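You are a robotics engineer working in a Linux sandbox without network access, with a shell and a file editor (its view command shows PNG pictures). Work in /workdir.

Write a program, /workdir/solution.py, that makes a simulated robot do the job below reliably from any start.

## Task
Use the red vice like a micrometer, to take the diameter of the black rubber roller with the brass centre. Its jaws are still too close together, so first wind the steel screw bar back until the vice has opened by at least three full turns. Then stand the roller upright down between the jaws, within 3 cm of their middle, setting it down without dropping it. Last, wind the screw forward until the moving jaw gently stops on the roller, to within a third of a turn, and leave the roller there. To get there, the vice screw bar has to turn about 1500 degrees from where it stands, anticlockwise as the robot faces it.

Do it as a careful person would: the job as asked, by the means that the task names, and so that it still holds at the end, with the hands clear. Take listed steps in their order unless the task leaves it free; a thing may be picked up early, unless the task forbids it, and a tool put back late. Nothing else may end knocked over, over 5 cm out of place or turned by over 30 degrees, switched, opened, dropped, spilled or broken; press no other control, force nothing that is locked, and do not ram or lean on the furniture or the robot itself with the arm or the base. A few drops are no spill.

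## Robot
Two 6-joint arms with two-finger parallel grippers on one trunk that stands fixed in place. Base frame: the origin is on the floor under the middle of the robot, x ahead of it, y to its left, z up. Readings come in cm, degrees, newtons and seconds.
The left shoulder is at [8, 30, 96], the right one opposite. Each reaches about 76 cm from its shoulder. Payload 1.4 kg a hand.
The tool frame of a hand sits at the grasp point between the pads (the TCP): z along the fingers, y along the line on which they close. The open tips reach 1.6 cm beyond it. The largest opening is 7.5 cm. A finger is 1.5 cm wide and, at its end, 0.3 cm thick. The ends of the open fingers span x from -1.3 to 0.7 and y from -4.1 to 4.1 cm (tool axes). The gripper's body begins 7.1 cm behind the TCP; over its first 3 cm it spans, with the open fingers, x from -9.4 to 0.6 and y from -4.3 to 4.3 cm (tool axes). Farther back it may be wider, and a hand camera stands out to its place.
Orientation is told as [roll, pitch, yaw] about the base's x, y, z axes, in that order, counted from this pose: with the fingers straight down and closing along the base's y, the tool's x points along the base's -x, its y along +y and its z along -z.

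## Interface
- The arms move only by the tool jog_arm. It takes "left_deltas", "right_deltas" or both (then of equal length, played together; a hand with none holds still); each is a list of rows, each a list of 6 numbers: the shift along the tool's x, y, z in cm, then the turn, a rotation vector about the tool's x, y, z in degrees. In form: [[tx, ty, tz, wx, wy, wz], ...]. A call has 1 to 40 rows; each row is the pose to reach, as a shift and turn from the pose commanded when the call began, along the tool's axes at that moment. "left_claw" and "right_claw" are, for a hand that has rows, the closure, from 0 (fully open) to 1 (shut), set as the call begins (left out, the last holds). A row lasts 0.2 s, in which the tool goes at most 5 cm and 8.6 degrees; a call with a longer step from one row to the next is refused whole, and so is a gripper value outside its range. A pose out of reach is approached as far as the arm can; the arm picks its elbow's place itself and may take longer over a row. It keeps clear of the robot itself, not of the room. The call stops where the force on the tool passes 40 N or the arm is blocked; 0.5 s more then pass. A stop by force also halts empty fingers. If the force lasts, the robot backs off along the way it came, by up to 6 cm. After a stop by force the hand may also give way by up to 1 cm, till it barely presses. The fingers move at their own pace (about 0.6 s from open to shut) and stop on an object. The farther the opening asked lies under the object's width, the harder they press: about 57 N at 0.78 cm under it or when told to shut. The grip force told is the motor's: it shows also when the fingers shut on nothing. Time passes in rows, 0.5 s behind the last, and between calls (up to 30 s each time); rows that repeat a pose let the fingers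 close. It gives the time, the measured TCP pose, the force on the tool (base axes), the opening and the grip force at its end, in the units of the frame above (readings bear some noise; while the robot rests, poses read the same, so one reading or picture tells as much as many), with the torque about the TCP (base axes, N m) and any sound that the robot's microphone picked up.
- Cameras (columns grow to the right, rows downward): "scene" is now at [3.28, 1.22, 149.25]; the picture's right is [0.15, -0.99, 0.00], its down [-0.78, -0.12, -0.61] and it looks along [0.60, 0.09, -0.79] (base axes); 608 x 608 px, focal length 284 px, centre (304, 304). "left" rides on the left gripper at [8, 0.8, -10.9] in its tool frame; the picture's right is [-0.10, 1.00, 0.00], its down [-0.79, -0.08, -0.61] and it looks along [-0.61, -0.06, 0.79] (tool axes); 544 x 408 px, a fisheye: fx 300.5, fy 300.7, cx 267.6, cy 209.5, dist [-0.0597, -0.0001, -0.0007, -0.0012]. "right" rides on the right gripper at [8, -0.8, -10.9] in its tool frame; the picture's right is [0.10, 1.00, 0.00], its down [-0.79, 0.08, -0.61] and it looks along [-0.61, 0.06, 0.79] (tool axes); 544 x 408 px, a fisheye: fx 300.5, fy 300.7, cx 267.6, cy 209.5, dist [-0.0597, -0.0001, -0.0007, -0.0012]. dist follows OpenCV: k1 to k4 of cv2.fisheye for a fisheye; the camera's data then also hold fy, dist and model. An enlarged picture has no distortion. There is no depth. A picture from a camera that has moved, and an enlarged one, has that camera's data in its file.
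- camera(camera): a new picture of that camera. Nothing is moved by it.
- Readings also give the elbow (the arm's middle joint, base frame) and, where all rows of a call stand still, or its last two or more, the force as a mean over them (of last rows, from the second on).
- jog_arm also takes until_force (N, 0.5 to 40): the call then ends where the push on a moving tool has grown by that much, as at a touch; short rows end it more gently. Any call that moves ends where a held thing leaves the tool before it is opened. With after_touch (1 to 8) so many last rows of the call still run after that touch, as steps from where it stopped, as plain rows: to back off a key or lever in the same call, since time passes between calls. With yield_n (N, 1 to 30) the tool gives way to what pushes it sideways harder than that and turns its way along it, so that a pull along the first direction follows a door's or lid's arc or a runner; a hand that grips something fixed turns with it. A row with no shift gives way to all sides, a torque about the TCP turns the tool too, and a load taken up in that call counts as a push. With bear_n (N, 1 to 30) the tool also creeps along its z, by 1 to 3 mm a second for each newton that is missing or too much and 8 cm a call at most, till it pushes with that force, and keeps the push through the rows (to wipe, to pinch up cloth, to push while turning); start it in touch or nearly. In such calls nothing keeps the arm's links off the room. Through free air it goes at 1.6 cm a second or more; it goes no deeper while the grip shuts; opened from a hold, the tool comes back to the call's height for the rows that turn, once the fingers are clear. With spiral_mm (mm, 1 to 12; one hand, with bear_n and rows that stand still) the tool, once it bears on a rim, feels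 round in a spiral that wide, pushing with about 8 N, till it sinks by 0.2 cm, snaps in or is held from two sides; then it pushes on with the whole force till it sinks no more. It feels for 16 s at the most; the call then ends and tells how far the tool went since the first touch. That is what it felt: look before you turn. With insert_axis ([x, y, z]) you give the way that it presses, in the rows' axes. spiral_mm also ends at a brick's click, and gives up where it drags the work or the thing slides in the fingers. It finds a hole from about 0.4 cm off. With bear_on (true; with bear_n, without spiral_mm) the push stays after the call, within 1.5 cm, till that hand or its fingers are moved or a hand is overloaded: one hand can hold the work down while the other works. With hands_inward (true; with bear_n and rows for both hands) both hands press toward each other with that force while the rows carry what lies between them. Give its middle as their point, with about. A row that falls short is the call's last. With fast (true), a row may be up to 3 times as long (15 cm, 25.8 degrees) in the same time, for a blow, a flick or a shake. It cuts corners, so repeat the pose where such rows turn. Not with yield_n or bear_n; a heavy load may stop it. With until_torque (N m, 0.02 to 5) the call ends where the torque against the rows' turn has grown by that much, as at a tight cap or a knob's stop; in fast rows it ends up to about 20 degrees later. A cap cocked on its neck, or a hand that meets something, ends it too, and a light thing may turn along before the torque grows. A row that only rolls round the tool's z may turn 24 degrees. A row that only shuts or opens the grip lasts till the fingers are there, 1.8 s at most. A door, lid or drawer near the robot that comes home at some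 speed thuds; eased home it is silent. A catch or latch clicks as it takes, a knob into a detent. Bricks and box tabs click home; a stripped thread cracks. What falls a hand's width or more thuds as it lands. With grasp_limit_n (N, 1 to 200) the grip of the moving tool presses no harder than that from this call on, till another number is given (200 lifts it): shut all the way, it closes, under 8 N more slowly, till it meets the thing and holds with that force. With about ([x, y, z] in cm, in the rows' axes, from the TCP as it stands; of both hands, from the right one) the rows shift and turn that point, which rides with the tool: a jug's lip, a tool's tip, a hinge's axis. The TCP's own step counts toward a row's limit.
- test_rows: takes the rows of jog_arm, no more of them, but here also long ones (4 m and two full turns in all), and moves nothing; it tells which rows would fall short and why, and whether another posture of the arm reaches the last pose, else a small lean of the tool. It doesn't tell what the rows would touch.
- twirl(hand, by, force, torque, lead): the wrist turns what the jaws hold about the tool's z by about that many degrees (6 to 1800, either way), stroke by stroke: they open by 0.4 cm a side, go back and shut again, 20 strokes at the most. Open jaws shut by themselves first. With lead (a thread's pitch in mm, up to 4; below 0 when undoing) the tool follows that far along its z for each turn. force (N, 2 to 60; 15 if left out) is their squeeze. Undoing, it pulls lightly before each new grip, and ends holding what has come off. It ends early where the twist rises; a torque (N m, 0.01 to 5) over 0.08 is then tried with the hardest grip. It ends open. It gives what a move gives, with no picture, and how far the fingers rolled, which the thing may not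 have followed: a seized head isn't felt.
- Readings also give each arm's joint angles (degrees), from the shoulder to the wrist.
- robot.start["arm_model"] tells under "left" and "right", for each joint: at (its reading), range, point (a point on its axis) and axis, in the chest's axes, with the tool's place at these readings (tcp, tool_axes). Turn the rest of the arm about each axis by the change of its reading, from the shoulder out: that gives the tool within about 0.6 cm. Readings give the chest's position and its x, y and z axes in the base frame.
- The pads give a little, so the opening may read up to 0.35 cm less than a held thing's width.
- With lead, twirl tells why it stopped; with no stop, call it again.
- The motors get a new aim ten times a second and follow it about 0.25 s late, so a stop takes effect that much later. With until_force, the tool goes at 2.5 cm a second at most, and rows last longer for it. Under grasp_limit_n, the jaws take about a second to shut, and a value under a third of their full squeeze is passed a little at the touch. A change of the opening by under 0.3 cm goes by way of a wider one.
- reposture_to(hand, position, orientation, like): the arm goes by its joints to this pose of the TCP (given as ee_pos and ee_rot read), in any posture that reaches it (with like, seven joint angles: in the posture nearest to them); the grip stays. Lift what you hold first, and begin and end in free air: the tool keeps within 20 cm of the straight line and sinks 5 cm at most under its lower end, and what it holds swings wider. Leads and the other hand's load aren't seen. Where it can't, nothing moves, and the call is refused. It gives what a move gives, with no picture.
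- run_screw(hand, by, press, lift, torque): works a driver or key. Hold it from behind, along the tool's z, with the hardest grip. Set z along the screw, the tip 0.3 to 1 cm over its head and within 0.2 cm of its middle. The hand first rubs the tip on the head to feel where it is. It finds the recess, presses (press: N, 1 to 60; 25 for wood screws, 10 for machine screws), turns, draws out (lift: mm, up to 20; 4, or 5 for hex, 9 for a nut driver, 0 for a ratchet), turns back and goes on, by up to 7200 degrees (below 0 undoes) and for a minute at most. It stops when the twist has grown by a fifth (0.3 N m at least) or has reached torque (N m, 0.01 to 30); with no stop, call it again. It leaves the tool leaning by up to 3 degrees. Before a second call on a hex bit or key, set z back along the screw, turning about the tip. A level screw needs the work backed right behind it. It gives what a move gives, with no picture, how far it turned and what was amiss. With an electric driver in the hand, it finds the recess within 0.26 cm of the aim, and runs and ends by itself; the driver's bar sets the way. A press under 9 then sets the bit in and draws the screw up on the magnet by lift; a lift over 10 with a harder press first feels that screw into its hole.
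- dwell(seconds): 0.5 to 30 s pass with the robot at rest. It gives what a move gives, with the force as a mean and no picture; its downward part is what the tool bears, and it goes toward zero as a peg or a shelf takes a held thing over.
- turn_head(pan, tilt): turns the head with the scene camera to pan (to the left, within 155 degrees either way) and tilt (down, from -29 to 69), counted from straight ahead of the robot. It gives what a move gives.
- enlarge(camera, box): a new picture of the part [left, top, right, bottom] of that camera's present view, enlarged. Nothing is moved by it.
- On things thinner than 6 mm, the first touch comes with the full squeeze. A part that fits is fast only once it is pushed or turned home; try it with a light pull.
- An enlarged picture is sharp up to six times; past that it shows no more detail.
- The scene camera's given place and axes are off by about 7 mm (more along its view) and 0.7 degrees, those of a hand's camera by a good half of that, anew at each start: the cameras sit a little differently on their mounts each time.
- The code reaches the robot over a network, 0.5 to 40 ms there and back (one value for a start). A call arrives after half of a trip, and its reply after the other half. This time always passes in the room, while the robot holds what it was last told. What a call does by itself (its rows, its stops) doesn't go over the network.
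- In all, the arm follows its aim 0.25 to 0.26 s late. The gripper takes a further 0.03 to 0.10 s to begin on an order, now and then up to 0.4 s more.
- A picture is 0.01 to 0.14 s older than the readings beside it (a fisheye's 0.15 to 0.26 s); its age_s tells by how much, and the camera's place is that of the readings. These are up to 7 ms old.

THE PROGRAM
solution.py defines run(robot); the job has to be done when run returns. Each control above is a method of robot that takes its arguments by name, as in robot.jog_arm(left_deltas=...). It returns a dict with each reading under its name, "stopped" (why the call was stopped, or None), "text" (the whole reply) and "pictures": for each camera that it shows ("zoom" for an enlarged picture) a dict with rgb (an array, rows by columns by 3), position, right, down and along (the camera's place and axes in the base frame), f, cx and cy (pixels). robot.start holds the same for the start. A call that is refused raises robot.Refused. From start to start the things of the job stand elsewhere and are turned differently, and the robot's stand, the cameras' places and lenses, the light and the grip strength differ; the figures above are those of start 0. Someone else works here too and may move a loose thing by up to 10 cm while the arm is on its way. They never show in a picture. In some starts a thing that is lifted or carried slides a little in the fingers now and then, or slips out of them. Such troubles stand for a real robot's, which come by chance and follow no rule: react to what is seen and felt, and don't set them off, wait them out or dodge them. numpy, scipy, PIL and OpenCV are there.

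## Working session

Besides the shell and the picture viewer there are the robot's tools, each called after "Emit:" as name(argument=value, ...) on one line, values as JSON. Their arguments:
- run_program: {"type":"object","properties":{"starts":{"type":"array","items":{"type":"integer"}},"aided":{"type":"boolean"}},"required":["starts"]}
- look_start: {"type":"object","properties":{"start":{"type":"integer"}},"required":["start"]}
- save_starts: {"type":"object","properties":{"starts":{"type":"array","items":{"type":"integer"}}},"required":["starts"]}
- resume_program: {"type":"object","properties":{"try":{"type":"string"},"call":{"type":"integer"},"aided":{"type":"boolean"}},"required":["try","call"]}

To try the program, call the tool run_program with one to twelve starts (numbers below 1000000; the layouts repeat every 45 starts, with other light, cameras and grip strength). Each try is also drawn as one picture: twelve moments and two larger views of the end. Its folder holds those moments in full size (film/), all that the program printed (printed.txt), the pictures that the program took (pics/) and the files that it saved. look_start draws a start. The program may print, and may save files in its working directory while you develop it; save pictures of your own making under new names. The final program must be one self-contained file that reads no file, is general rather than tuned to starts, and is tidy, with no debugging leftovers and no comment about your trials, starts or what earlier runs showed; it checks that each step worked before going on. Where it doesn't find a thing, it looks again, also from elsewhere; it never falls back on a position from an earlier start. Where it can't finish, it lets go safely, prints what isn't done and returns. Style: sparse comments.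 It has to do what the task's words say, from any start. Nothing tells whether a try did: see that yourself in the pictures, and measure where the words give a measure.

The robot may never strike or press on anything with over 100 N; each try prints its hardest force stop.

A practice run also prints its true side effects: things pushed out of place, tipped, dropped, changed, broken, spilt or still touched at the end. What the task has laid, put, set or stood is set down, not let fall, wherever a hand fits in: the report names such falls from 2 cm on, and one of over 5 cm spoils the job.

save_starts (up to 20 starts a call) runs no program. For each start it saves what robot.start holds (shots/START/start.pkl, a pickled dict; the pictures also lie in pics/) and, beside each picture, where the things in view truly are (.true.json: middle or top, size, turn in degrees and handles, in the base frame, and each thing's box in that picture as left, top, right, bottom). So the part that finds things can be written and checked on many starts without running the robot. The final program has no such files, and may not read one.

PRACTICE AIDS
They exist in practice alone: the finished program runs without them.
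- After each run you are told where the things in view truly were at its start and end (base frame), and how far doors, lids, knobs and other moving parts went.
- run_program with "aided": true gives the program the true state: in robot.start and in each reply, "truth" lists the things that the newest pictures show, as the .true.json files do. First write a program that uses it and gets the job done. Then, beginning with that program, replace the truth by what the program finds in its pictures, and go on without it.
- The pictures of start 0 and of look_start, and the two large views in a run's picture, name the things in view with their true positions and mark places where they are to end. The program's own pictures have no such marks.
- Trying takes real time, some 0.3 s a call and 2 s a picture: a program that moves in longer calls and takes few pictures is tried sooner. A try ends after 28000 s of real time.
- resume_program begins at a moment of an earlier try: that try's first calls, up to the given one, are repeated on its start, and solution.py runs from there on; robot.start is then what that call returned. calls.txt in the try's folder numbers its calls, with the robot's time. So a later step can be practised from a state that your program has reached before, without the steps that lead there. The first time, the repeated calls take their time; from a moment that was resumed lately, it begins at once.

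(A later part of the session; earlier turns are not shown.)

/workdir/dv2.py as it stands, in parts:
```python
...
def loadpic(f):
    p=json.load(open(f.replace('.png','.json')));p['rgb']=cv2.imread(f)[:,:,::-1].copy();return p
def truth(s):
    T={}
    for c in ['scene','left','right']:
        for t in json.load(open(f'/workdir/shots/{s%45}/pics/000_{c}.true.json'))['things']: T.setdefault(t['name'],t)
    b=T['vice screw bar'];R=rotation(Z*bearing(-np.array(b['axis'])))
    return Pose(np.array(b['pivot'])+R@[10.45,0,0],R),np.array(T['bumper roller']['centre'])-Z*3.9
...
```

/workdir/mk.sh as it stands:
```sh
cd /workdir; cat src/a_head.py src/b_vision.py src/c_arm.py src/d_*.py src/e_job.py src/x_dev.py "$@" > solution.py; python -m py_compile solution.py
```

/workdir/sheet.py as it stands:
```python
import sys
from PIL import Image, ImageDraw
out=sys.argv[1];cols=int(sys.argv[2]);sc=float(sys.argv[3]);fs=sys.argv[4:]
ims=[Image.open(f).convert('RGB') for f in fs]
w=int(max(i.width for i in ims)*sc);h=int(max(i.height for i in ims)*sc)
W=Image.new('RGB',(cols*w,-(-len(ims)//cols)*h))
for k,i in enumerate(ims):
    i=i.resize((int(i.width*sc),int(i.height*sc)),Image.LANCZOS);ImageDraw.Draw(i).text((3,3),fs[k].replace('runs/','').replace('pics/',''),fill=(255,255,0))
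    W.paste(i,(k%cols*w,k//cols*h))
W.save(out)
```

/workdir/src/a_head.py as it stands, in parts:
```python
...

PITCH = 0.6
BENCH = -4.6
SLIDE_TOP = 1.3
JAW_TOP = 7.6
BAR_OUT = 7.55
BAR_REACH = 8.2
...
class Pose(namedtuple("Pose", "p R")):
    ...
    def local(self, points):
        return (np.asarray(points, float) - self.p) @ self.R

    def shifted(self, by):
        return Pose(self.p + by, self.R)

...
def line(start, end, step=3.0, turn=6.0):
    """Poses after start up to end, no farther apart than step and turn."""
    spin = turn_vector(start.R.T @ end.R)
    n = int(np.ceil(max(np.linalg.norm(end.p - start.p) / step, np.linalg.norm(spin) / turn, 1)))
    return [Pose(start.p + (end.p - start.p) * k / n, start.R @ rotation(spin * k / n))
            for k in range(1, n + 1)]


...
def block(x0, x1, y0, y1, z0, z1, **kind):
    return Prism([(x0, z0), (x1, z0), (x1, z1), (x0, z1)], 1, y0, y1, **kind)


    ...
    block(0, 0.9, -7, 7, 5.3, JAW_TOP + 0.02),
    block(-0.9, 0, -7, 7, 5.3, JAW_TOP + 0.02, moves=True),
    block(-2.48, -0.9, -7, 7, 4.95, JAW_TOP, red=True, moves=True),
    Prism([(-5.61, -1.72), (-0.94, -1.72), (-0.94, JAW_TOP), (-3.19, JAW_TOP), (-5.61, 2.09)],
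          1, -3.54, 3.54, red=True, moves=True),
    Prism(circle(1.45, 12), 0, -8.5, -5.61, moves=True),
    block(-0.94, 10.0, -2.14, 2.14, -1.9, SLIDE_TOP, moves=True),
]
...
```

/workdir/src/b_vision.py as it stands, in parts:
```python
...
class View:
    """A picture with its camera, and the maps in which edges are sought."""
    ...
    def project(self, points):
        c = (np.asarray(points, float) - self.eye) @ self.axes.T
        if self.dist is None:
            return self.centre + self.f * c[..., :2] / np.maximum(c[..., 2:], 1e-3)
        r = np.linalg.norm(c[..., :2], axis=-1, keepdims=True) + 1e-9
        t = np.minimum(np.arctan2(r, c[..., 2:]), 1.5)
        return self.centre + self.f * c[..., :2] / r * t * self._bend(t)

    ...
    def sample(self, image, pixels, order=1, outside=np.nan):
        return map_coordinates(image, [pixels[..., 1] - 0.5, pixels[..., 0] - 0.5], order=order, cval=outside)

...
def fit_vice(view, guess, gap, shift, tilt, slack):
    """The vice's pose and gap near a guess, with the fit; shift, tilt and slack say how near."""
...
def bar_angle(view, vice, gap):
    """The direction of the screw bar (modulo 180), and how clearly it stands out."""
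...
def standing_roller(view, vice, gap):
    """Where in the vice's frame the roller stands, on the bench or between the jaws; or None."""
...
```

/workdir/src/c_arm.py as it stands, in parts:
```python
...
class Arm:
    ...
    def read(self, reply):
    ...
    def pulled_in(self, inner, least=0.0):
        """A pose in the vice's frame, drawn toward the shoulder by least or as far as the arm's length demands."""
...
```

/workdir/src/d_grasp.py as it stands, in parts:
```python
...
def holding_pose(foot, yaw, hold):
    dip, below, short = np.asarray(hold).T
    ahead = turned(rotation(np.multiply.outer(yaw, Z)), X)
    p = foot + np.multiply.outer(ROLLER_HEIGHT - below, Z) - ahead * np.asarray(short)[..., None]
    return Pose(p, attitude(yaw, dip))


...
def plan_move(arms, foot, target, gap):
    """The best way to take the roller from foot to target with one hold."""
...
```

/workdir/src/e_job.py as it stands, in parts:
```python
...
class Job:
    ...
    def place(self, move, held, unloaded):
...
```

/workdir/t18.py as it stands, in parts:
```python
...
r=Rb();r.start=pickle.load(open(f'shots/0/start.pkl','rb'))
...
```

View /workdir/runs/013_start0/film.png

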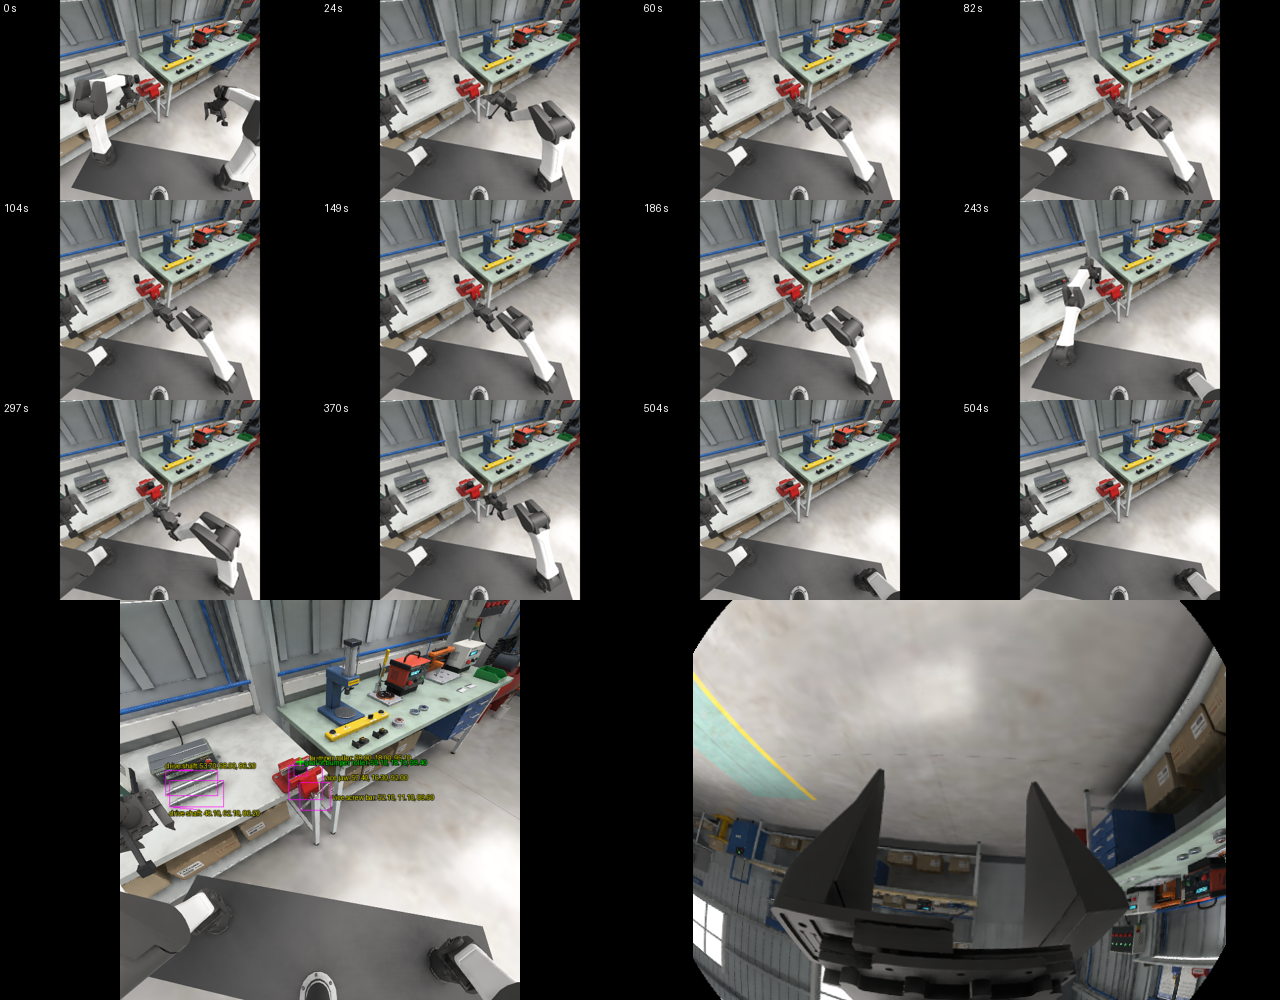

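```bash
cd /workdir; for s in 34 15; do grep -v "^PIC" runs/013_start$s/log.txt | grep -v want | grep -v "^sight\|bar error\|close_in\|roller?" | cut -c1-200; grep want runs/013_start$s/log.txt | tail -50 | awk '{print $8,$10,$14,$16,$18,$23,$24,$25,$26,$27}' | tr '\n' ';'; echo; done; ls runs/013_start0/pics | grep png | tr '\n' ' '; ls runs/013_start0/film; grep PIC runs/013_start0/log.txt | awk '{print $3,$5,$9}' | tr '\n' ';'
```

```text
vice 0.77 [ 50.26 -27.9   89.42] 4.84 0.79 213
crank right 1 30 116 [(20, 30, 105), (20, 30, 105), (20, 20, 105), (20, 20, 105), (20, 30, 120), (20, 30, 120), (10, 40, 105), (10, 30, 90), (0, 30, 75), (-10, 30, 60), (-20, 30, 60), (-20, 30, 45), (
overview [ 50.22 -27.89  89.47] 7.23 7.25 0.77 217
read_screw 1435 1451 true 1450.1999999999998
overview [ 50.27 -27.92  89.42] 7.24 7.26 0.78 220
roller [17.82  4.08 -4.63] [-0.27 -0.1   0.  ] (array([20.2,  4.1, -4.6]), 0)
move 6 right [35.   1.6  0. ] -34.9766337520236 1.9455295387722265
watch [ 0.36 -0.23  0.15] [-0.05 -0.38 -0.  ] 0.95 59 [0.08 0.05 0.04 0.82 1.22] hand [17.23  3.97  5.94] (array([20.2,  4.1, -4.6]), 0)
watch [ 0.03 -0.21  0.02] [-0.01 -0.13 -0.  ] 0.89 59 [0.07 0.04 0.04 0.78 1.12] hand [17.8   3.79  4.51] (array([20.2,  4.1, -4.6]), 0)
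watch [-0.08  0.06  0.02] [0.57 0.73 0.  ] 0.94 60 [0.05 0.04 0.03 0.77 1.06] hand [18.09  3.6   1.74] (array([20.2,  4.1, -4.6]), 0)
gripped 5.09 (array([20.2,  4.1, -4.5]), 0)
in hand [-0.13  0.09  0.  ] [0.74 0.13 0.  ] 1.0 46 [0.08 0.06 0.04 1.63 2.06] 5.09
carry believed [-10.76  -0.1    9.52] [0.4  0.57] true (array([-8.7, -0.2,  9.7]), 0) [ 2.2 -1.2  0. ]
in hand [-0.03  0.   -0.  ] [ 0.23 -0.09  0.  ] 1.0 46 [0.09 0.06 0.04 1.6  2.1 ] 5.09
carry believed [-3.65  0.07  9.55] [0.28 0.17] true (array([-1.6,  0. ,  9.7]), 1) [-3.7 -0.3 -4. ]
in hand [ 0.18 -0.11  0.07] [-0.41 -0.13 -0.  ] 1.0 21 [0.12 0.08 0.07 2.15 2.69] 5.09
carry believed [-3.6  -0.03  4.38] [-0.01  0.15] true (array([-1.8,  0. ,  4.5]), 1) [ 3.2  0.3 -2.9]
low believed [-3.67 -0.04  2.38] [-0.19 -0.33] true (array([-1.9, -0.1,  2.6]), 2) [0.4 0.8 1.1]
down 0.6 believed [-3.61 -0.01  1.89] [-0.17 -0.23] true (array([-1.8, -0.1,  2.1]), 2) [-0.6 -0.1  1.2]
down 0.2 believed [-3.49  0.    1.51] [-0.19 -0.33] true (array([-1.7, -0.1,  1.7]), 2) [1.9 0.7 2.2]
down -0.2 believed [-3.4   0.03  1.47] [-0.32 -0.61] true (array([-1.6, -0.1,  1.7]), 2) [1.  0.  3.2]
open believed [-3.41  0.02  1.47] [-0.26 -0.63] true (array([-1.5, -0.1,  1.6]), 0) [-0.3  0.8 -0.2]
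overview [ 50.24 -27.91  89.45] 7.22 7.26 0.74 208
roller [-3.41 -0.2   1.28] [-0.4   0.19 -0.  ] (array([-1.5, -0.1,  1.6]), 0)
crank right -1 135 90 [(-10, 30, -90), (-10, 30, -90), (-10, 20, -75), (-10, 20, -60), (-10, 20, -60), (0, 30, -75), (0, 30, -75), (0, 30, -75), (10, 30, -60), (20, 30, -60), (20, 30, -45), (30, 30, -
overview [ 50.22 -27.89  89.48] 4.93 4.94 0.72 193
read_screw 56 66 true 64.40000000000009
overview [ 50.26 -27.91  89.44] 4.94 4.95 0.73 197
roller [-2.39 -0.23  1.28] [-0.42  0.17 -0.  ] (array([-0.5, -0.1,  1.6]), 0)
482 6.0 2.4 0.41 3.7 (array([-0.5, -0.1, 1.7]), 0) ;461 6.1 2.1 0.41 2.5 (array([-0.5, -0.1, 1.7]), 0) ;438 5.8 1.5 0.43 2.0 (array([-0.5, -0.1, 1.7]), 0) ;421 5.5 1.6 0.50 4.4 (array([-0.5, -0.1, 1.7]), 0) ;405 5.6 1.9 0.57 3.2 (array([-0.5, -0.1, 1.7]), 0) ;382 5.8 1.4 0.59 -0.3 (array([-0.5, -0.1, 1.7]), 0) ;363 6.1 1.5 0.59 1.9 (array([-0.5, -0.1, 1.7]), 0) ;348 5.7 2.4 0.58 3.5 (array([-0.5, -0.1, 1.7]), 0) ;333 5.3 3.3 0.51 2.3 (array([-0.5, -0.1, 1.7]), 0) ;320 5.4 3.5 0.45 0.3 (array([-0.5, -0.1, 1.7]), 0) ;320 5.8 1.1 0.42 4.1 (array([-0.5, -0.1, 1.7]), 0) ;320 6.0 1.0 0.42 1.0 (array([-0.5, -0.1, 1.7]), 0) ;320 6.3 0.8 0.42 -0.9 (array([-0.5, -0.1, 1.7]), 0) ;318 6.1 1.6 0.41 5.2 (array([-0.5, -0.1, 1.7]), 0) ;311 6.0 1.9 0.41 4.7 (array([-0.5, -0.1, 1.7]), 0) ;302 6.0 2.0 0.41 3.9 (array([-0.5, -0.1, 1.7]), 0) ;294 6.0 2.4 0.41 4.6 (array([-0.5, -0.1, 1.7]), 0) ;283 6.1 2.2 0.41 4.4 (array([-0.5, -0.1, 1.7]), 0) ;270 6.1 1.6 0.41 1.1 (array([-0.5, -0.1, 1.7]), 0) ;261 5.7 1.8 0.43 1.4 (array([-0.5, -0.1, 1.7]), 0) ;252 5.5 1.7 0.45 1.8 (array([-0.5, -0.1, 1.7]), 0) ;243 5.4 1.7 0.49 -0.3 (array([-0.5, -0.1, 1.7]), 0) ;232 5.5 1.4 0.54 2.1 (array([-0.5, -0.1, 1.7]), 0) ;225 5.5 1.6 0.57 3.4 (array([-0.5, -0.1, 1.7]), 0) ;216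 5.6 1.7 0.58 2.3 (array([-0.5, -0.1, 1.7]), 0) ;204 5.7 1.5 0.59 1.0 (array([-0.5, -0.1, 1.7]), 0) ;194 5.9 1.4 0.59 2.1 (array([-0.5, -0.1, 1.7]), 0) ;186 6.1 1.7 0.59 2.3 (array([-0.5, -0.1, 1.7]), 0) ;178 6.0 2.1 0.60 4.3 (array([-0.5, -0.1, 1.7]), 0) ;168 5.8 2.2 0.59 1.2 (array([-0.5, -0.1, 1.7]), 0) ;159 5.5 2.4 0.57 3.5 (array([-0.5, -0.1, 1.7]), 0) ;150 5.4 2.6 0.52 1.1 (array([-0.5, -0.1, 1.7]), 0) ;138 5.4 2.5 0.46 0.4 (array([-0.5, -0.1, 1.7]), 0) ;138 5.9 1.0 0.42 4.5 (array([-0.5, -0.1, 1.7]), 0) ;138 6.1 1.1 0.42 3.9 (array([-0.5, -0.1, 1.7]), 0) ;138 6.4 0.5 0.42 1.9 (array([-0.5, -0.1, 1.7]), 0) ;136 6.2 1.4 0.41 4.4 (array([-0.5, -0.1, 1.7]), 0) ;129 6.2 1.9 0.41 6.0 (array([-0.5, -0.1, 1.7]), 0) ;122 6.1 2.4 0.41 5.5 (array([-0.5, -0.1, 1.7]), 0) ;112 6.1 2.4 0.41 4.1 (array([-0.5, -0.1, 1.7]), 0) ;101 6.2 2.1 0.41 3.4 (array([-0.5, -0.1, 1.7]), 0) ;90 6.1 1.9 0.42 3.6 (array([-0.5, -0.1, 1.6]), 0) ;81 5.7 2.1 0.43 3.2 (array([-0.5, -0.1, 1.6]), 0) ;76 5.5 2.8 0.46 3.8 (array([-0.5, -0.1, 1.6]), 0) ;73 5.3 3.8 0.48 8.5 (array([-0.5, -0.1, 1.6]), 0) ;72 5.2 5.2 0.50 9.3 (array([-0.5, -0.1, 1.6]), 0) ;70 5.2 6.4 0.51 10.2 (array([-0.5, -0.1, 1.6]), 0) ;68 5.2 7.7 0.52 11.1 (array([-0.5, -0.1, 1.7]), 0) ;66 5.2 8.9 0.53 9.4 (array([-0.5, -0.1, 1.7]), 0) ;64 5.2 10.0 0.54 11.6 (array([-0.5, -0.1, 1.7]), 0) ;
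vice 0.86 [58.06 -7.28 89.62] 4.85 0.81 218
crank left 1 105 14 [(10, 10, 60), (10, 10, 60), (10, 10, 60), (10, 10, 60), (10, 10, 60), (20, 0, 45), (10, 10, 30), (0, 10, 15), (0, 10, 0), (0, 10, -15), (10, 10, -30), (0, 10, -45), (0, 10, -45), 
overview [58.03 -7.26 89.67] 7.24 7.27 0.81 230
read_screw 1435 1450 true 1450.3000000000002
overview [58.05 -7.26 89.64] 7.24 7.27 0.81 229
roller [22.16  2.95 -4.61] [ 0.11 -0.07  0.  ] (array([24.67,  3.04, -4.6 ]), 0)
move 18 right [27.5  1.6  0. ] 62.114174924631996 11.615284585922069
watch [ 1.12 -0.17  0.32] [-0.36 -0.93 -0.  ] 0.83 38 [0.06 0.11 0.05 1.53 0.98] hand [21.7   2.42  8.03] (array([24.67,  3.04, -4.6 ]), 0)
watch [ 0.05 -0.17  0.02] [-1.65 -0.44 -0.  ] 0.94 58 [0.04 0.06 0.03 1.11 0.78] hand [23.    2.63  4.77] (array([24.67,  3.04, -4.6 ]), 0)
watch [-0.05 -0.21  0.02] [-1.02 -0.78 -0.  ] 0.92 57 [0.03 0.05 0.03 1.24 0.77] hand [23.23  3.05  2.79] (array([24.67,  3.04, -4.6 ]), 0)
gripped 5.0 (array([24.53,  2.9 , -4.5 ]), 0)
in hand [ 0.04 -0.21  0.05] [-0.1  -0.77 -0.  ] 1.0 46 [0.04 0.08 0.03 2.12 1.29] 5.0
carry believed [-4.44 -6.89  9.49] [ 0.18 -0.33] true (array([-2.41, -6.93,  9.6 ]), 1) [0.7 0.6 1. ]
in hand [-0.01  0.05  0.02] [ 0.05 -0.45 -0.  ] 1.0 47 [0.05 0.07 0.03 1.97 1.31] 5.0
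carry believed [-3.81 -1.26  9.5 ] [-0.25 -0.2 ] true (array([-1.85, -1.56,  9.8 ]), 2) [ 1.   2.  -1.7]
in hand [0.04 0.08 0.06] [-0.86  0.47  0.  ] 1.0 19 [0.08 0.15 0.07 2.97 2.43] 5.0
carry believed [-3.65  0.12  4.62] [0.34 0.2 ] true (array([-1.28,  0.  ,  4.8 ]), 1) [3.8 5.  1.1]
low believed [-3.65  0.01  2.36] [ 0.13 -0.15] true (array([-1.21, -0.07,  2.5 ]), 1) [3.4 3.9 1.2]
down 0.6 believed [-3.63  0.04  2.  ] [ 0.24 -0.09] true (array([-1.28,  0.  ,  2.1 ]), 1) [5.2 5.5 1. ]
down 0.2 believed [-3.65  0.08  1.62] [ 0.24 -0.09] true (array([-1.28,  0.  ,  1.8 ]), 1) [ 4.5  5.  -0.4]
down -0.2 believed [-3.64  0.12  1.54] [ 0.37 -0.14] true (array([-1.28,  0.  ,  1.7 ]), 1) [5.3 6.6 2.8]
down -0.6 believed [-3.65  0.11  1.55] [ 0.97 -0.07] true (array([-1.28,  0.  ,  1.7 ]), 2) [5.2 6.8 1.8]
down -1.0 believed [-3.59  0.1   1.52] [ 1.25 -0.64] true (array([-1.28,  0.  ,  1.7 ]), 2) [4.1 5.5 2.5]
open believed [-3.6   0.14  1.53] [ 1.48 -0.43] true (array([-1.21,  0.07,  1.6 ]), 0) [1.2 2.1 0.4]
overview [58.05 -7.27 89.64] 7.25 7.27 0.73 206
roller [-3.16  0.23  1.28] [0.29 0.23 0.  ] (array([-1.21,  0.07,  1.6 ]), 0)
crank left -1 75 12 [(-10, 0, -60), (-10, 0, -60), (-10, 0, -60), (-10, 0, -60), (-10, 0, -60), (-20, 0, -45), (-10, 0, -30), (0, 10, -15), (0, 10, 0), (0, 10, 15), (-10, 10, 30), (-10, 20, 45), (0, 2
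overview [58.05 -7.27 89.64] 4.88 4.88 0.71 190
read_screw 17 24 true 25.199999999999818
overview [58.06 -7.27 89.62] 4.87 4.89 0.72 193
roller [-2.34  0.18  1.29] [ 0.18  0.13 -0.  ] (array([-0.43, -0.  ,  1.6 ]), 0)
389 5.5 2.5 0.80 3.0 (array([-0.43, -0. , 1.7 ]),;366 5.7 2.1 0.97 -0.4 (array([-0.43, -0. , 1.7 ]),;348 5.7 2.4 0.92 3.1 (array([-0.43, -0. , 1.7 ]),;327 5.7 2.2 0.81 4.1 (array([-0.43, -0. , 1.7 ]),;304 5.7 2.1 0.65 4.2 (array([-0.43, -0. , 1.7 ]),;282 5.7 1.9 0.59 1.0 (array([-0.43, -0. , 1.7 ]),;262 5.5 2.0 0.66 2.6 (array([-0.43, -0. , 1.7 ]),;254 5.5 1.8 0.70 3.8 (array([-0.43, -0. , 1.7 ]),;254 6.0 0.2 0.59 1.4 (array([-0.43, -0. , 1.7 ]),;254 5.4 0.0 0.61 1.9 (array([-0.43, -0. , 1.7 ]),;254 5.6 0.0 0.64 0.7 (array([-0.43, -0. , 1.7 ]),;253 5.4 1.0 0.68 2.4 (array([-0.43, -0. , 1.7 ]),;248 5.4 1.6 0.69 3.3 (array([-0.43, -0. , 1.7 ]),;241 5.3 1.9 0.71 4.1 (array([-0.43, -0. , 1.7 ]),;232 5.2 2.1 0.75 2.5 (array([-0.43, -0. , 1.7 ]),;225 5.3 2.4 0.76 1.7 (array([-0.43, -0. , 1.7 ]),;214 5.6 2.3 0.75 1.9 (array([-0.43, -0. , 1.7 ]),;196 5.6 1.4 0.84 0.4 (array([-0.43, -0. , 1.7 ]),;185 5.8 1.4 0.98 -0.8 (array([-0.43, -0. , 1.7 ]),;179 5.9 1.7 0.96 -0.9 (array([-0.43, -0. , 1.7 ]),;176 5.8 2.4 0.94 3.2 (array([-0.43, -0. , 1.7 ]),;170 5.8 2.7 0.93 4.2 (array([-0.43, -0. , 1.7 ]),;160 5.7 2.7 0.90 3.6 (array([-0.43, -0. , 1.7 ]),;150 5.7 2.8 0.83 4.8 (array([-0.43, -0. , 1.7 ]),;138 5.8 2.6 0.76 4.2 (array([-0.43, -0. , 1.7 ]),;121 5.9 1.7 0.67 2.6 (array([-0.43, -0. , 1.7 ]),;110 5.9 1.7 0.61 0.6 (array([-0.43, -0. , 1.7 ]),;100 5.9 1.7 0.60 2.8 (array([-0.43, -0. , 1.7 ]),;92 5.8 2.0 0.62 2.9 (array([-0.43, -0. , 1.7 ]),;82 5.7 2.0 0.66 2.1 (array([-0.43, -0. , 1.7 ]),;77 5.7 2.2 0.70 3.7 (array([-0.43, -0. , 1.7 ]),;77 6.2 0.1 0.59 2.3 (array([-0.43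, -0. , 1.7 ]),;77 5.7 0.0 0.61 0.7 (array([-0.43, -0. , 1.7 ]),;77 5.7 0.0 0.63 1.7 (array([-0.43, -0. , 1.7 ]),;76 5.5 1.0 0.67 3.1 (array([-0.43, -0. , 1.6 ]),;72 5.5 1.7 0.68 3.0 (array([-0.43, -0. , 1.6 ]),;65 5.4 2.1 0.70 3.8 (array([-0.43, -0. , 1.6 ]),;60 5.3 2.6 0.73 3.6 (array([-0.43, -0. , 1.6 ]),;56 5.2 3.1 0.76 4.1 (array([-0.43, -0. , 1.6 ]),;53 5.2 3.9 0.77 4.3 (array([-0.43, -0. , 1.6 ]),;47 5.3 4.3 0.76 5.4 (array([-0.43, -0. , 1.6 ]),;40 5.4 4.8 0.75 7.0 (array([-0.43, -0. , 1.6 ]),;34 5.4 5.1 0.80 5.6 (array([-0.43, -0. , 1.6 ]),;29 5.4 5.5 0.88 7.2 (array([-0.43, -0. , 1.6 ]),;27 5.4 6.2 0.94 7.7 (array([-0.43, -0. , 1.6 ]),;26 5.4 7.0 0.96 4.8 (array([-0.43, -0. , 1.6 ]),;26 5.4 7.9 0.96 9.0 (array([-0.43, -0. , 1.6 ]),;26 5.3 8.7 0.96 8.4 (array([-0.43, -0. , 1.6 ]),;26 5.3 9.5 0.97 9.9 (array([-0.43, -0. , 1.6 ]),;25 5.3 10.0 0.98 10.8 (array([-0.43, -0. , 1.6 ]),;
000_left.png 000_right.png 000_scene.png 006_scene.png 007_zoom.png 012_right.png 017_right.png 034_right.png 056_right.png 078_right.png 100_right.png 121_right.png 141_right.png 162_right.png 182_right.png 196_scene.png 197_zoom.png 198_scene.png 199_zoom.png 203_left.png 211_left.png 217_left.png 221_left.png 237_left.png 245_left.png 251_left.png 265_scene.png 266_zoom.png 270_right.png 275_right.png 291_right.png 311_right.png 330_right.png 349_right.png 368_right.png 387_right.png 406_right.png 436_right.png 464_scene.png 465_zoom.png 466_scene.png 467_zoom.png 00_0s.png
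01_24s.png
02_60s.png
03_82s.png
04_104s.png
05_149s.png
06_186s.png
07_243s.png
08_297s.png
09_370s.png
10_504s.png
11_504s.png
5 scene 16;6 scene 18;10 right 36;14 right 53;28 right 90;46 right 135;64 right 186;82 right 233;100 right 283;118 right 327;136 right 373;154 right 422;167 scene 458;168 scene 459;169 scene 461;170 scene 462;174 left 477;181 left 493;187 left 501;191 left 507;206 left 554;213 left 570;219 left 586;232 scene 622;233 scene 623;237 right 646;241 right 664;256 right 703;275 right 755;293 right 798;311 right 851;329 right 905;347 right 957;365 right 1007;394 right 1087;421 scene 1159;422 scene 1160;423 scene 1162;424 scene 1163;
```

```bash
cd /workdir; ls runs/013_start34/pics | grep zoom.png; python - <<'E'
from PIL import Image
import glob
fs=[sorted(glob.glob(f'runs/013_start{s}/pics/*zoom.png'))[k] for s,k in ((34,-3),(34,-2),(0,-2),(15,-2))]
W=Image.new('RGB',(1300,1300))
for i,f in enumerate(fs):
    I=Image.open(f);h=110 if i==0 else 150
    c=(304+ (15 if i==0 else 0),(380 if i==0 else 250))
    W.paste(I.crop((c[0]-h,c[1]-h,c[0]+h,c[1]+h)).resize((650,650),Image.LANCZOS),(i%2*650,i//2*650))
W.save('v/a.png')
E
```

```text
007_zoom.png
193_zoom.png
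195_zoom.png
257_zoom.png
447_zoom.png
449_zoom.png
```

View /workdir/v/a.png

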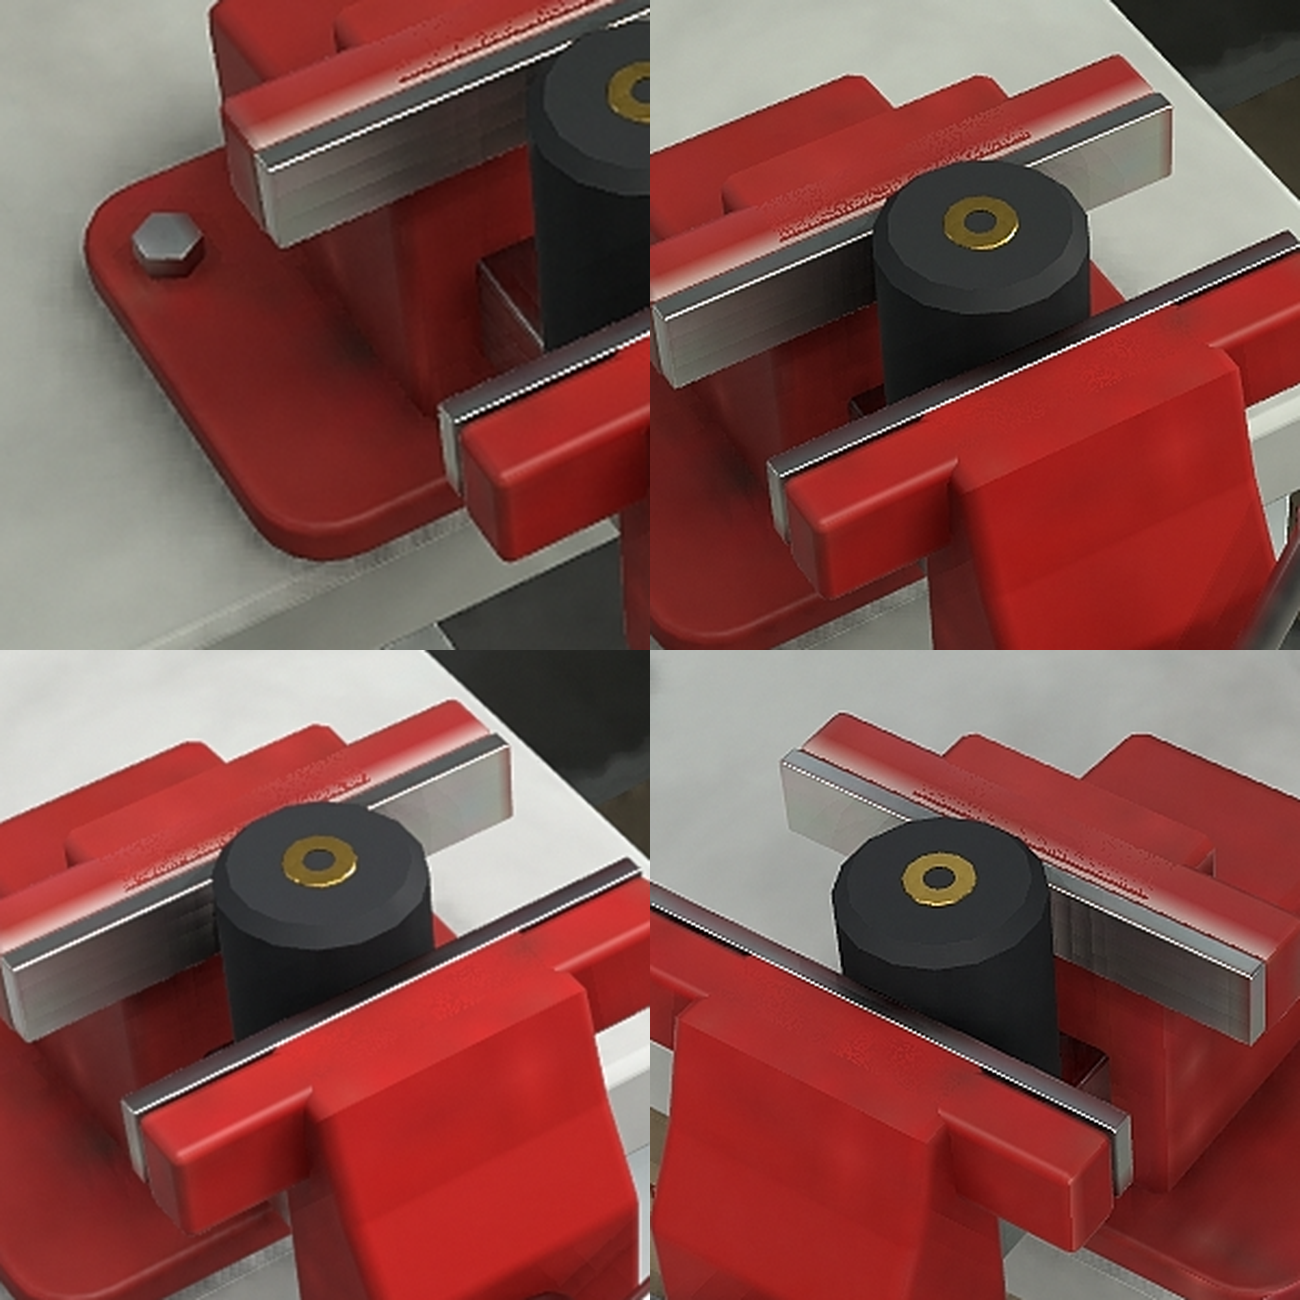

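```bash
cd /workdir; cat > t19.py <<'E'
exec(open('dv2.py').read())
log=print
rows=[]
for s,k,g in ((34,0,4.8),(34,1,7.217),(34,-2,4.907),(0,0,4.8),(0,-2,4.843),(15,-2,4.842)):
    f=sorted(glob.glob(f'runs/013_start{s}/pics/*zoom.png'))[k]
    vice,rol=truth(s);v=View(loadpic(f))
    pose,gap,fit=fit_vice(v,vice,g,1.5,2,.3)
    xs=np.arange(-10.5,3.5,.0125);ys=np.arange(7.4,4,-.025)
    for sg in (1,):
        P=np.stack(np.broadcast_arrays(xs[None],ys[:,None]*sg*(-1 if s==15 else 1),7.62),-1)
        px=v.project(pose.place(P))
        I=np.stack([v.sample(v.rgb[...,c].astype(float),px,3) for c in (2,1,0)],-1).clip(0,255).astype(np.uint8).copy()
        for x in (0,.9,2.48,-g,-g-.9,-g-2.48):
            u=int(round((x-xs[0])/.0125));cv2.line(I,(u,0),(u,25),(0,255,0),1)
        rows.append(I)
    print(s,g,round(gap,3),fit.share)
cv2.imwrite('v/a.png',np.vstack(rows))
E
python t19.py
```

```text
34 4.8 4.841 0.79182156133829
34 7.217 7.236 0.7722419928825622
34 4.907 4.936 0.7100371747211895
0 4.8 4.851 0.7992700729927007
0 4.843 4.872 0.7226277372262774
15 4.842 4.879 0.7089552238805971
```

View /workdir/v/a.png

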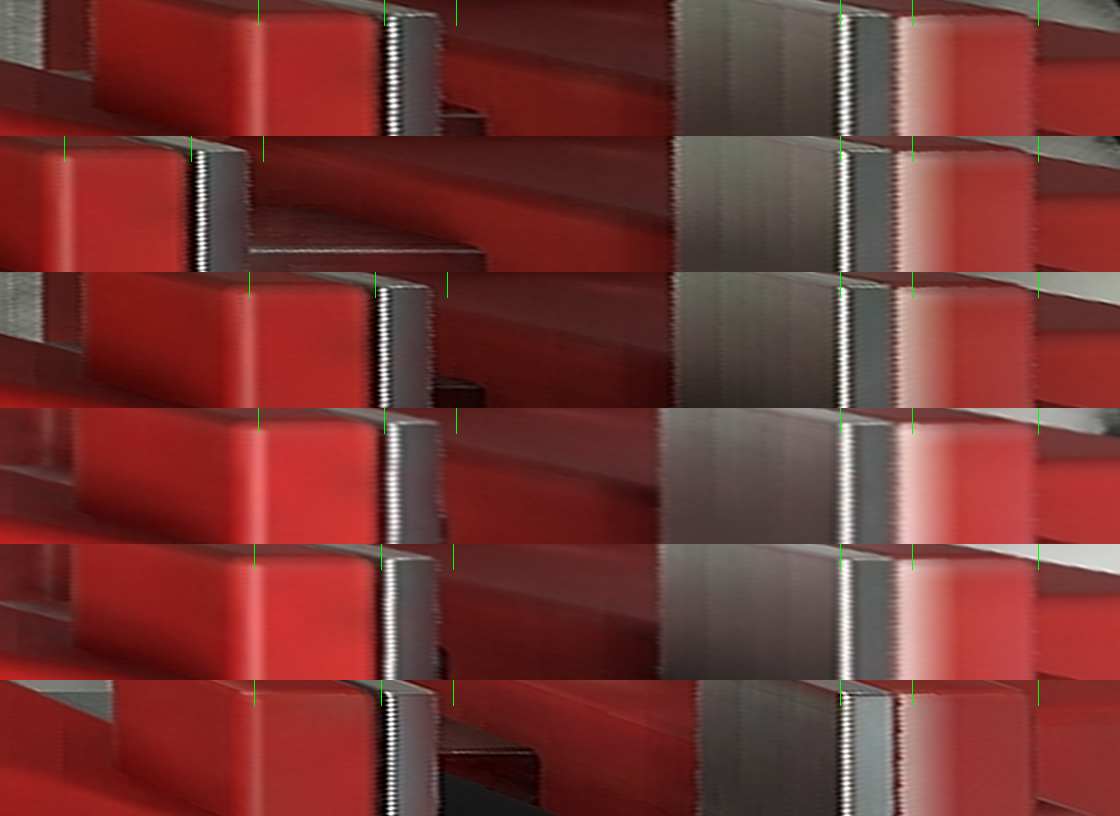

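View /workdir/start0/pics/000_scene.png

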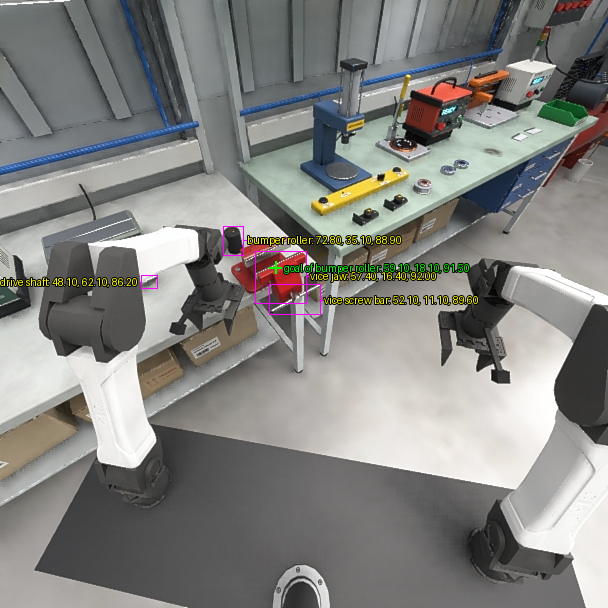

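```bash
cd /workdir; python - <<'E'
p='src/a_head.py';s=open(p).read()
s=s.replace("PITCH = 0.6\n","PITCH = 0.6\nSHUT_GAP = 0.2\n").replace("SLIDE_TOP = 1.3","SLIDE_TOP = 1.6").replace("BAR_OUT = 7.55","BAR_OUT = 7.35")
s=s.replace("block(-0.9, 0, -7","block(-0.73, 0, -7").replace("block(-2.48, -0.9, -7","block(-2.31, -0.73, -7")
s=s.replace("[(-5.61, -1.72), (-0.94, -1.72), (-0.94, JAW_TOP), (-3.19, JAW_TOP), (-5.61, 2.09)]","[(-5.44, -1.72), (-0.77, -1.72), (-0.77, JAW_TOP), (-3.02, JAW_TOP), (-5.44, 2.09)]")
s=s.replace("0, -8.5, -5.61,","0, -8.3, -5.44,").replace("block(-0.94, 10.0,","block(-0.77, 10.0,")
s+='''

def gap_at(screw):
    """The gap between the jaws; the screw's angle counts from the shut vice, where the bar lies level."""
    return SHUT_GAP + screw * PITCH / 360


def screw_at(gap):
    return (gap - SHUT_GAP) * 360 / PITCH
'''
open(p,'w').write(s)
E
cat > t19.py <<'E'
exec(open('dv2.py').read())
log=lambda *a:None
for s,ks,gs in ((34,(0,1,2,3,4,5),(4.8,7.217,7.217,7.217,4.907,4.907)),(0,(0,1,2,3,4,5),(4.8,7.214,7.214,7.214,4.843,4.843)),(15,(0,1,2,3,4,5),(4.8,7.217,7.217,7.217,4.842,4.842))):
  for k,g in zip(ks,gs):
    f=sorted(glob.glob(f'runs/013_start{s}/pics/*zoom.png'))[k]
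    vice,rol=truth(s);v=View(loadpic(f))
    pose,gap,fit=fit_vice(v,vice,g+.2,1.5,2,.7);r=standing_roller(v,pose,gap)
    print(s,k,g+.2,round(gap-g-.2,3),round(fit.share,2),np.array(bar_angle(v,pose,gap)),round(g*600%180,1),r and r.p)
E
python t19.py
cat > t20.py <<'E'
exec(open('t18.py').read().split('seen=set()')[0])
for s in range(45):
    vice,rol=truth(s);vice=vice.shifted(vice.R[:,0]*.3);foot=vice.local(rol);foot[2]=BENCH
    for a in arms:a.vice=vice
    m=plan_move(arms,foot,np.array([-3.7,0,1.6]),7.4);a=m.arm
    o=[]
    for z in (9.2,7.6,4.4,1.6):
        P=holding_pose(np.array([-3.7,0,z]),m.place_yaw,m.hold);o.append((a.pulled_in(P).p-P.p)[:2])
    if np.abs(o).max()>0 or m.cost>25: print(s,round(m.cost),a.side,m.hold,round(m.pick_yaw),round(m.place_yaw),*o)
E
python t20.py
```

```text
34 0 5.0 -0.001 0.85 [0.72 7.24] 0.0 [17.84  4.06 -4.63]
34 1 7.417 -0.026 0.83 [10.2   6.96] 10.2 [17.84  4.06 -4.64]
34 2 7.417 -0.022 0.83 [9.69 7.14] 10.2 [17.82  4.08 -4.63]
34 3 7.417 -0.034 0.77 [9.7  6.83] 10.2 [-3.69 -0.05  1.58]
34 4 5.107 -0.009 0.74 [65.39  4.37] 64.2 [-2.68 -0.03  1.59]
34 5 5.107 -0.003 0.75 [65.16  3.47] 64.2 [-2.66 -0.07  1.58]
0 0 5.0 -0.003 0.84 [-0.19 10.58] 0.0 [19.1   2.38 -4.62]
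0 1 7.414000000000001 -0.029 0.86 [8.47 9.12] 8.4 [19.11  2.36 -4.63]
0 2 7.414000000000001 -0.022 0.85 [8.41 8.37] 8.4 [19.12  2.38 -4.63]
0 3 7.414000000000001 -0.005 0.78 [8.43 8.52] 8.4 [-3.76  0.    1.58]
0 4 5.043 -0.01 0.76 [26.11 11.56] 25.8 [-2.64  0.03  1.57]
0 5 5.043 0.004 0.74 [25.97 10.89] 25.8 [-2.66  0.01  1.58]
15 0 5.0 0.01 0.83 [-0.52  5.42] 0.0 [22.18  2.95 -4.62]
15 1 7.417 -0.007 0.81 [10.03  7.16] 10.2 [22.18  2.97 -4.62]
15 2 7.417 -0.006 0.81 [9.82 4.35] 10.2 [22.17  2.95 -4.61]
15 3 7.417 -0.003 0.73 [9.8  4.53] 10.2 [-3.41  0.02  1.59]
15 4 5.042 0.004 0.71 [23.98  3.18] 25.2 [-2.62 -0.    1.58]
15 5 5.042 -0.003 0.72 [24.39  3.23] 25.2 [-2.59 -0.02  1.58]
2 11 left [40.   1.6  0. ] -51 -21 [-0.07  0.39] [0. 0.] [0. 0.] [0. 0.]
6 45 right [22.5  1.1  1. ] -12 8 [0. 0.] [0. 0.] [0. 0.] [0. 0.]
7 8 left [42.5  1.6  0. ] -39 -21 [-0.57  1.92] [-0.23  0.77] [0. 0.] [0. 0.]
8 11 left [40.   1.6  0. ] -39 -21 [-0.07  0.39] [0. 0.] [0. 0.] [0. 0.]
10 36 left [30.   0.7  0.5] -16 -34 [-0.43  3.17] [-0.32  2.38] [-0.11  0.79] [0. 0.]
12 8 left [42.5  1.6  0. ] -40 -21 [-0.57  1.92] [-0.23  0.77] [0. 0.] [0. 0.]
13 11 left [40.   1.6  0. ] -50 -21 [-0.07  0.39] [0. 0.] [0. 0.] [0. 0.]
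14 51 right [35.   0.7  0. ] 52 16 [-0.4  -2.77] [-0.23 -1.58] [0. 0.] [0. 0.]
15 17 right [25.   1.6  0. ] 62 11 [-0.08 -0.8 ] [0. 0.] [0. 0.] [0. 0.]
16 25 left [27.5  1.6  0. ] -35 -29 [-0.39  3.18] [-0.29  2.38] [-0.1   0.79] [0. 0.]
17 36 right [22.5  1.1  0.5] 1 8 [0. 0.] [0. 0.] [0. 0.] [0. 0.]
25 29 left [22.5  1.1  0.5] -39 -24 [-0.28  3.19] [-0.21  2.39] [-0.07  0.8 ] [0. 0.]
27 8 left [35.   2.2  0. ] -41 -11 [-0.38  1.55] [-0.1   0.39] [0. 0.] [0. 0.]
28 25 left [27.5  1.6  0. ] -44 -29 [-0.39  3.18] [-0.29  2.38] [-0.1   0.79] [0. 0.]
29 21 left [45.   1.1  0. ] -26 -21 [-0.56  2.74] [-0.32  1.57] [0. 0.] [0. 0.]
36 11 left [40.   1.6  0. ] -38 -21 [-0.07  0.39] [0. 0.] [0. 0.] [0. 0.]
37 7 left [37.5  2.2  0. ] -17 -11 [-1.08  3.01] [-0.68  1.88] [-0.14  0.38] [0. 0.]
38 31 left [27.5  1.6  0.5] -41 -29 [-0.37  3.18] [-0.28  2.38] [-0.09  0.79] [0. 0.]
41 11 left [40.   1.6  0. ] -47 -21 [-0.07  0.39] [0. 0.] [0. 0.] [0. 0.]
44 15 left [30.   1.1  0. ] -50 -18 [-0.67  3.13] [-0.5   2.35] [-0.17  0.78] [0. 0.]
```

```bash
cd /workdir; python sheet.py v/a.png 4 0.6 runs/013_start0/pics/{203,211,217,221,237,245,251}_left.png $(ls runs/013_start34/pics/*right.png | awk -F/ '{n=substr($4,1,3)+0; if(n>195&&n<257)print}') $(ls runs/013_start15/pics/*right.png | tail -6)
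```

```text
(no output)
```

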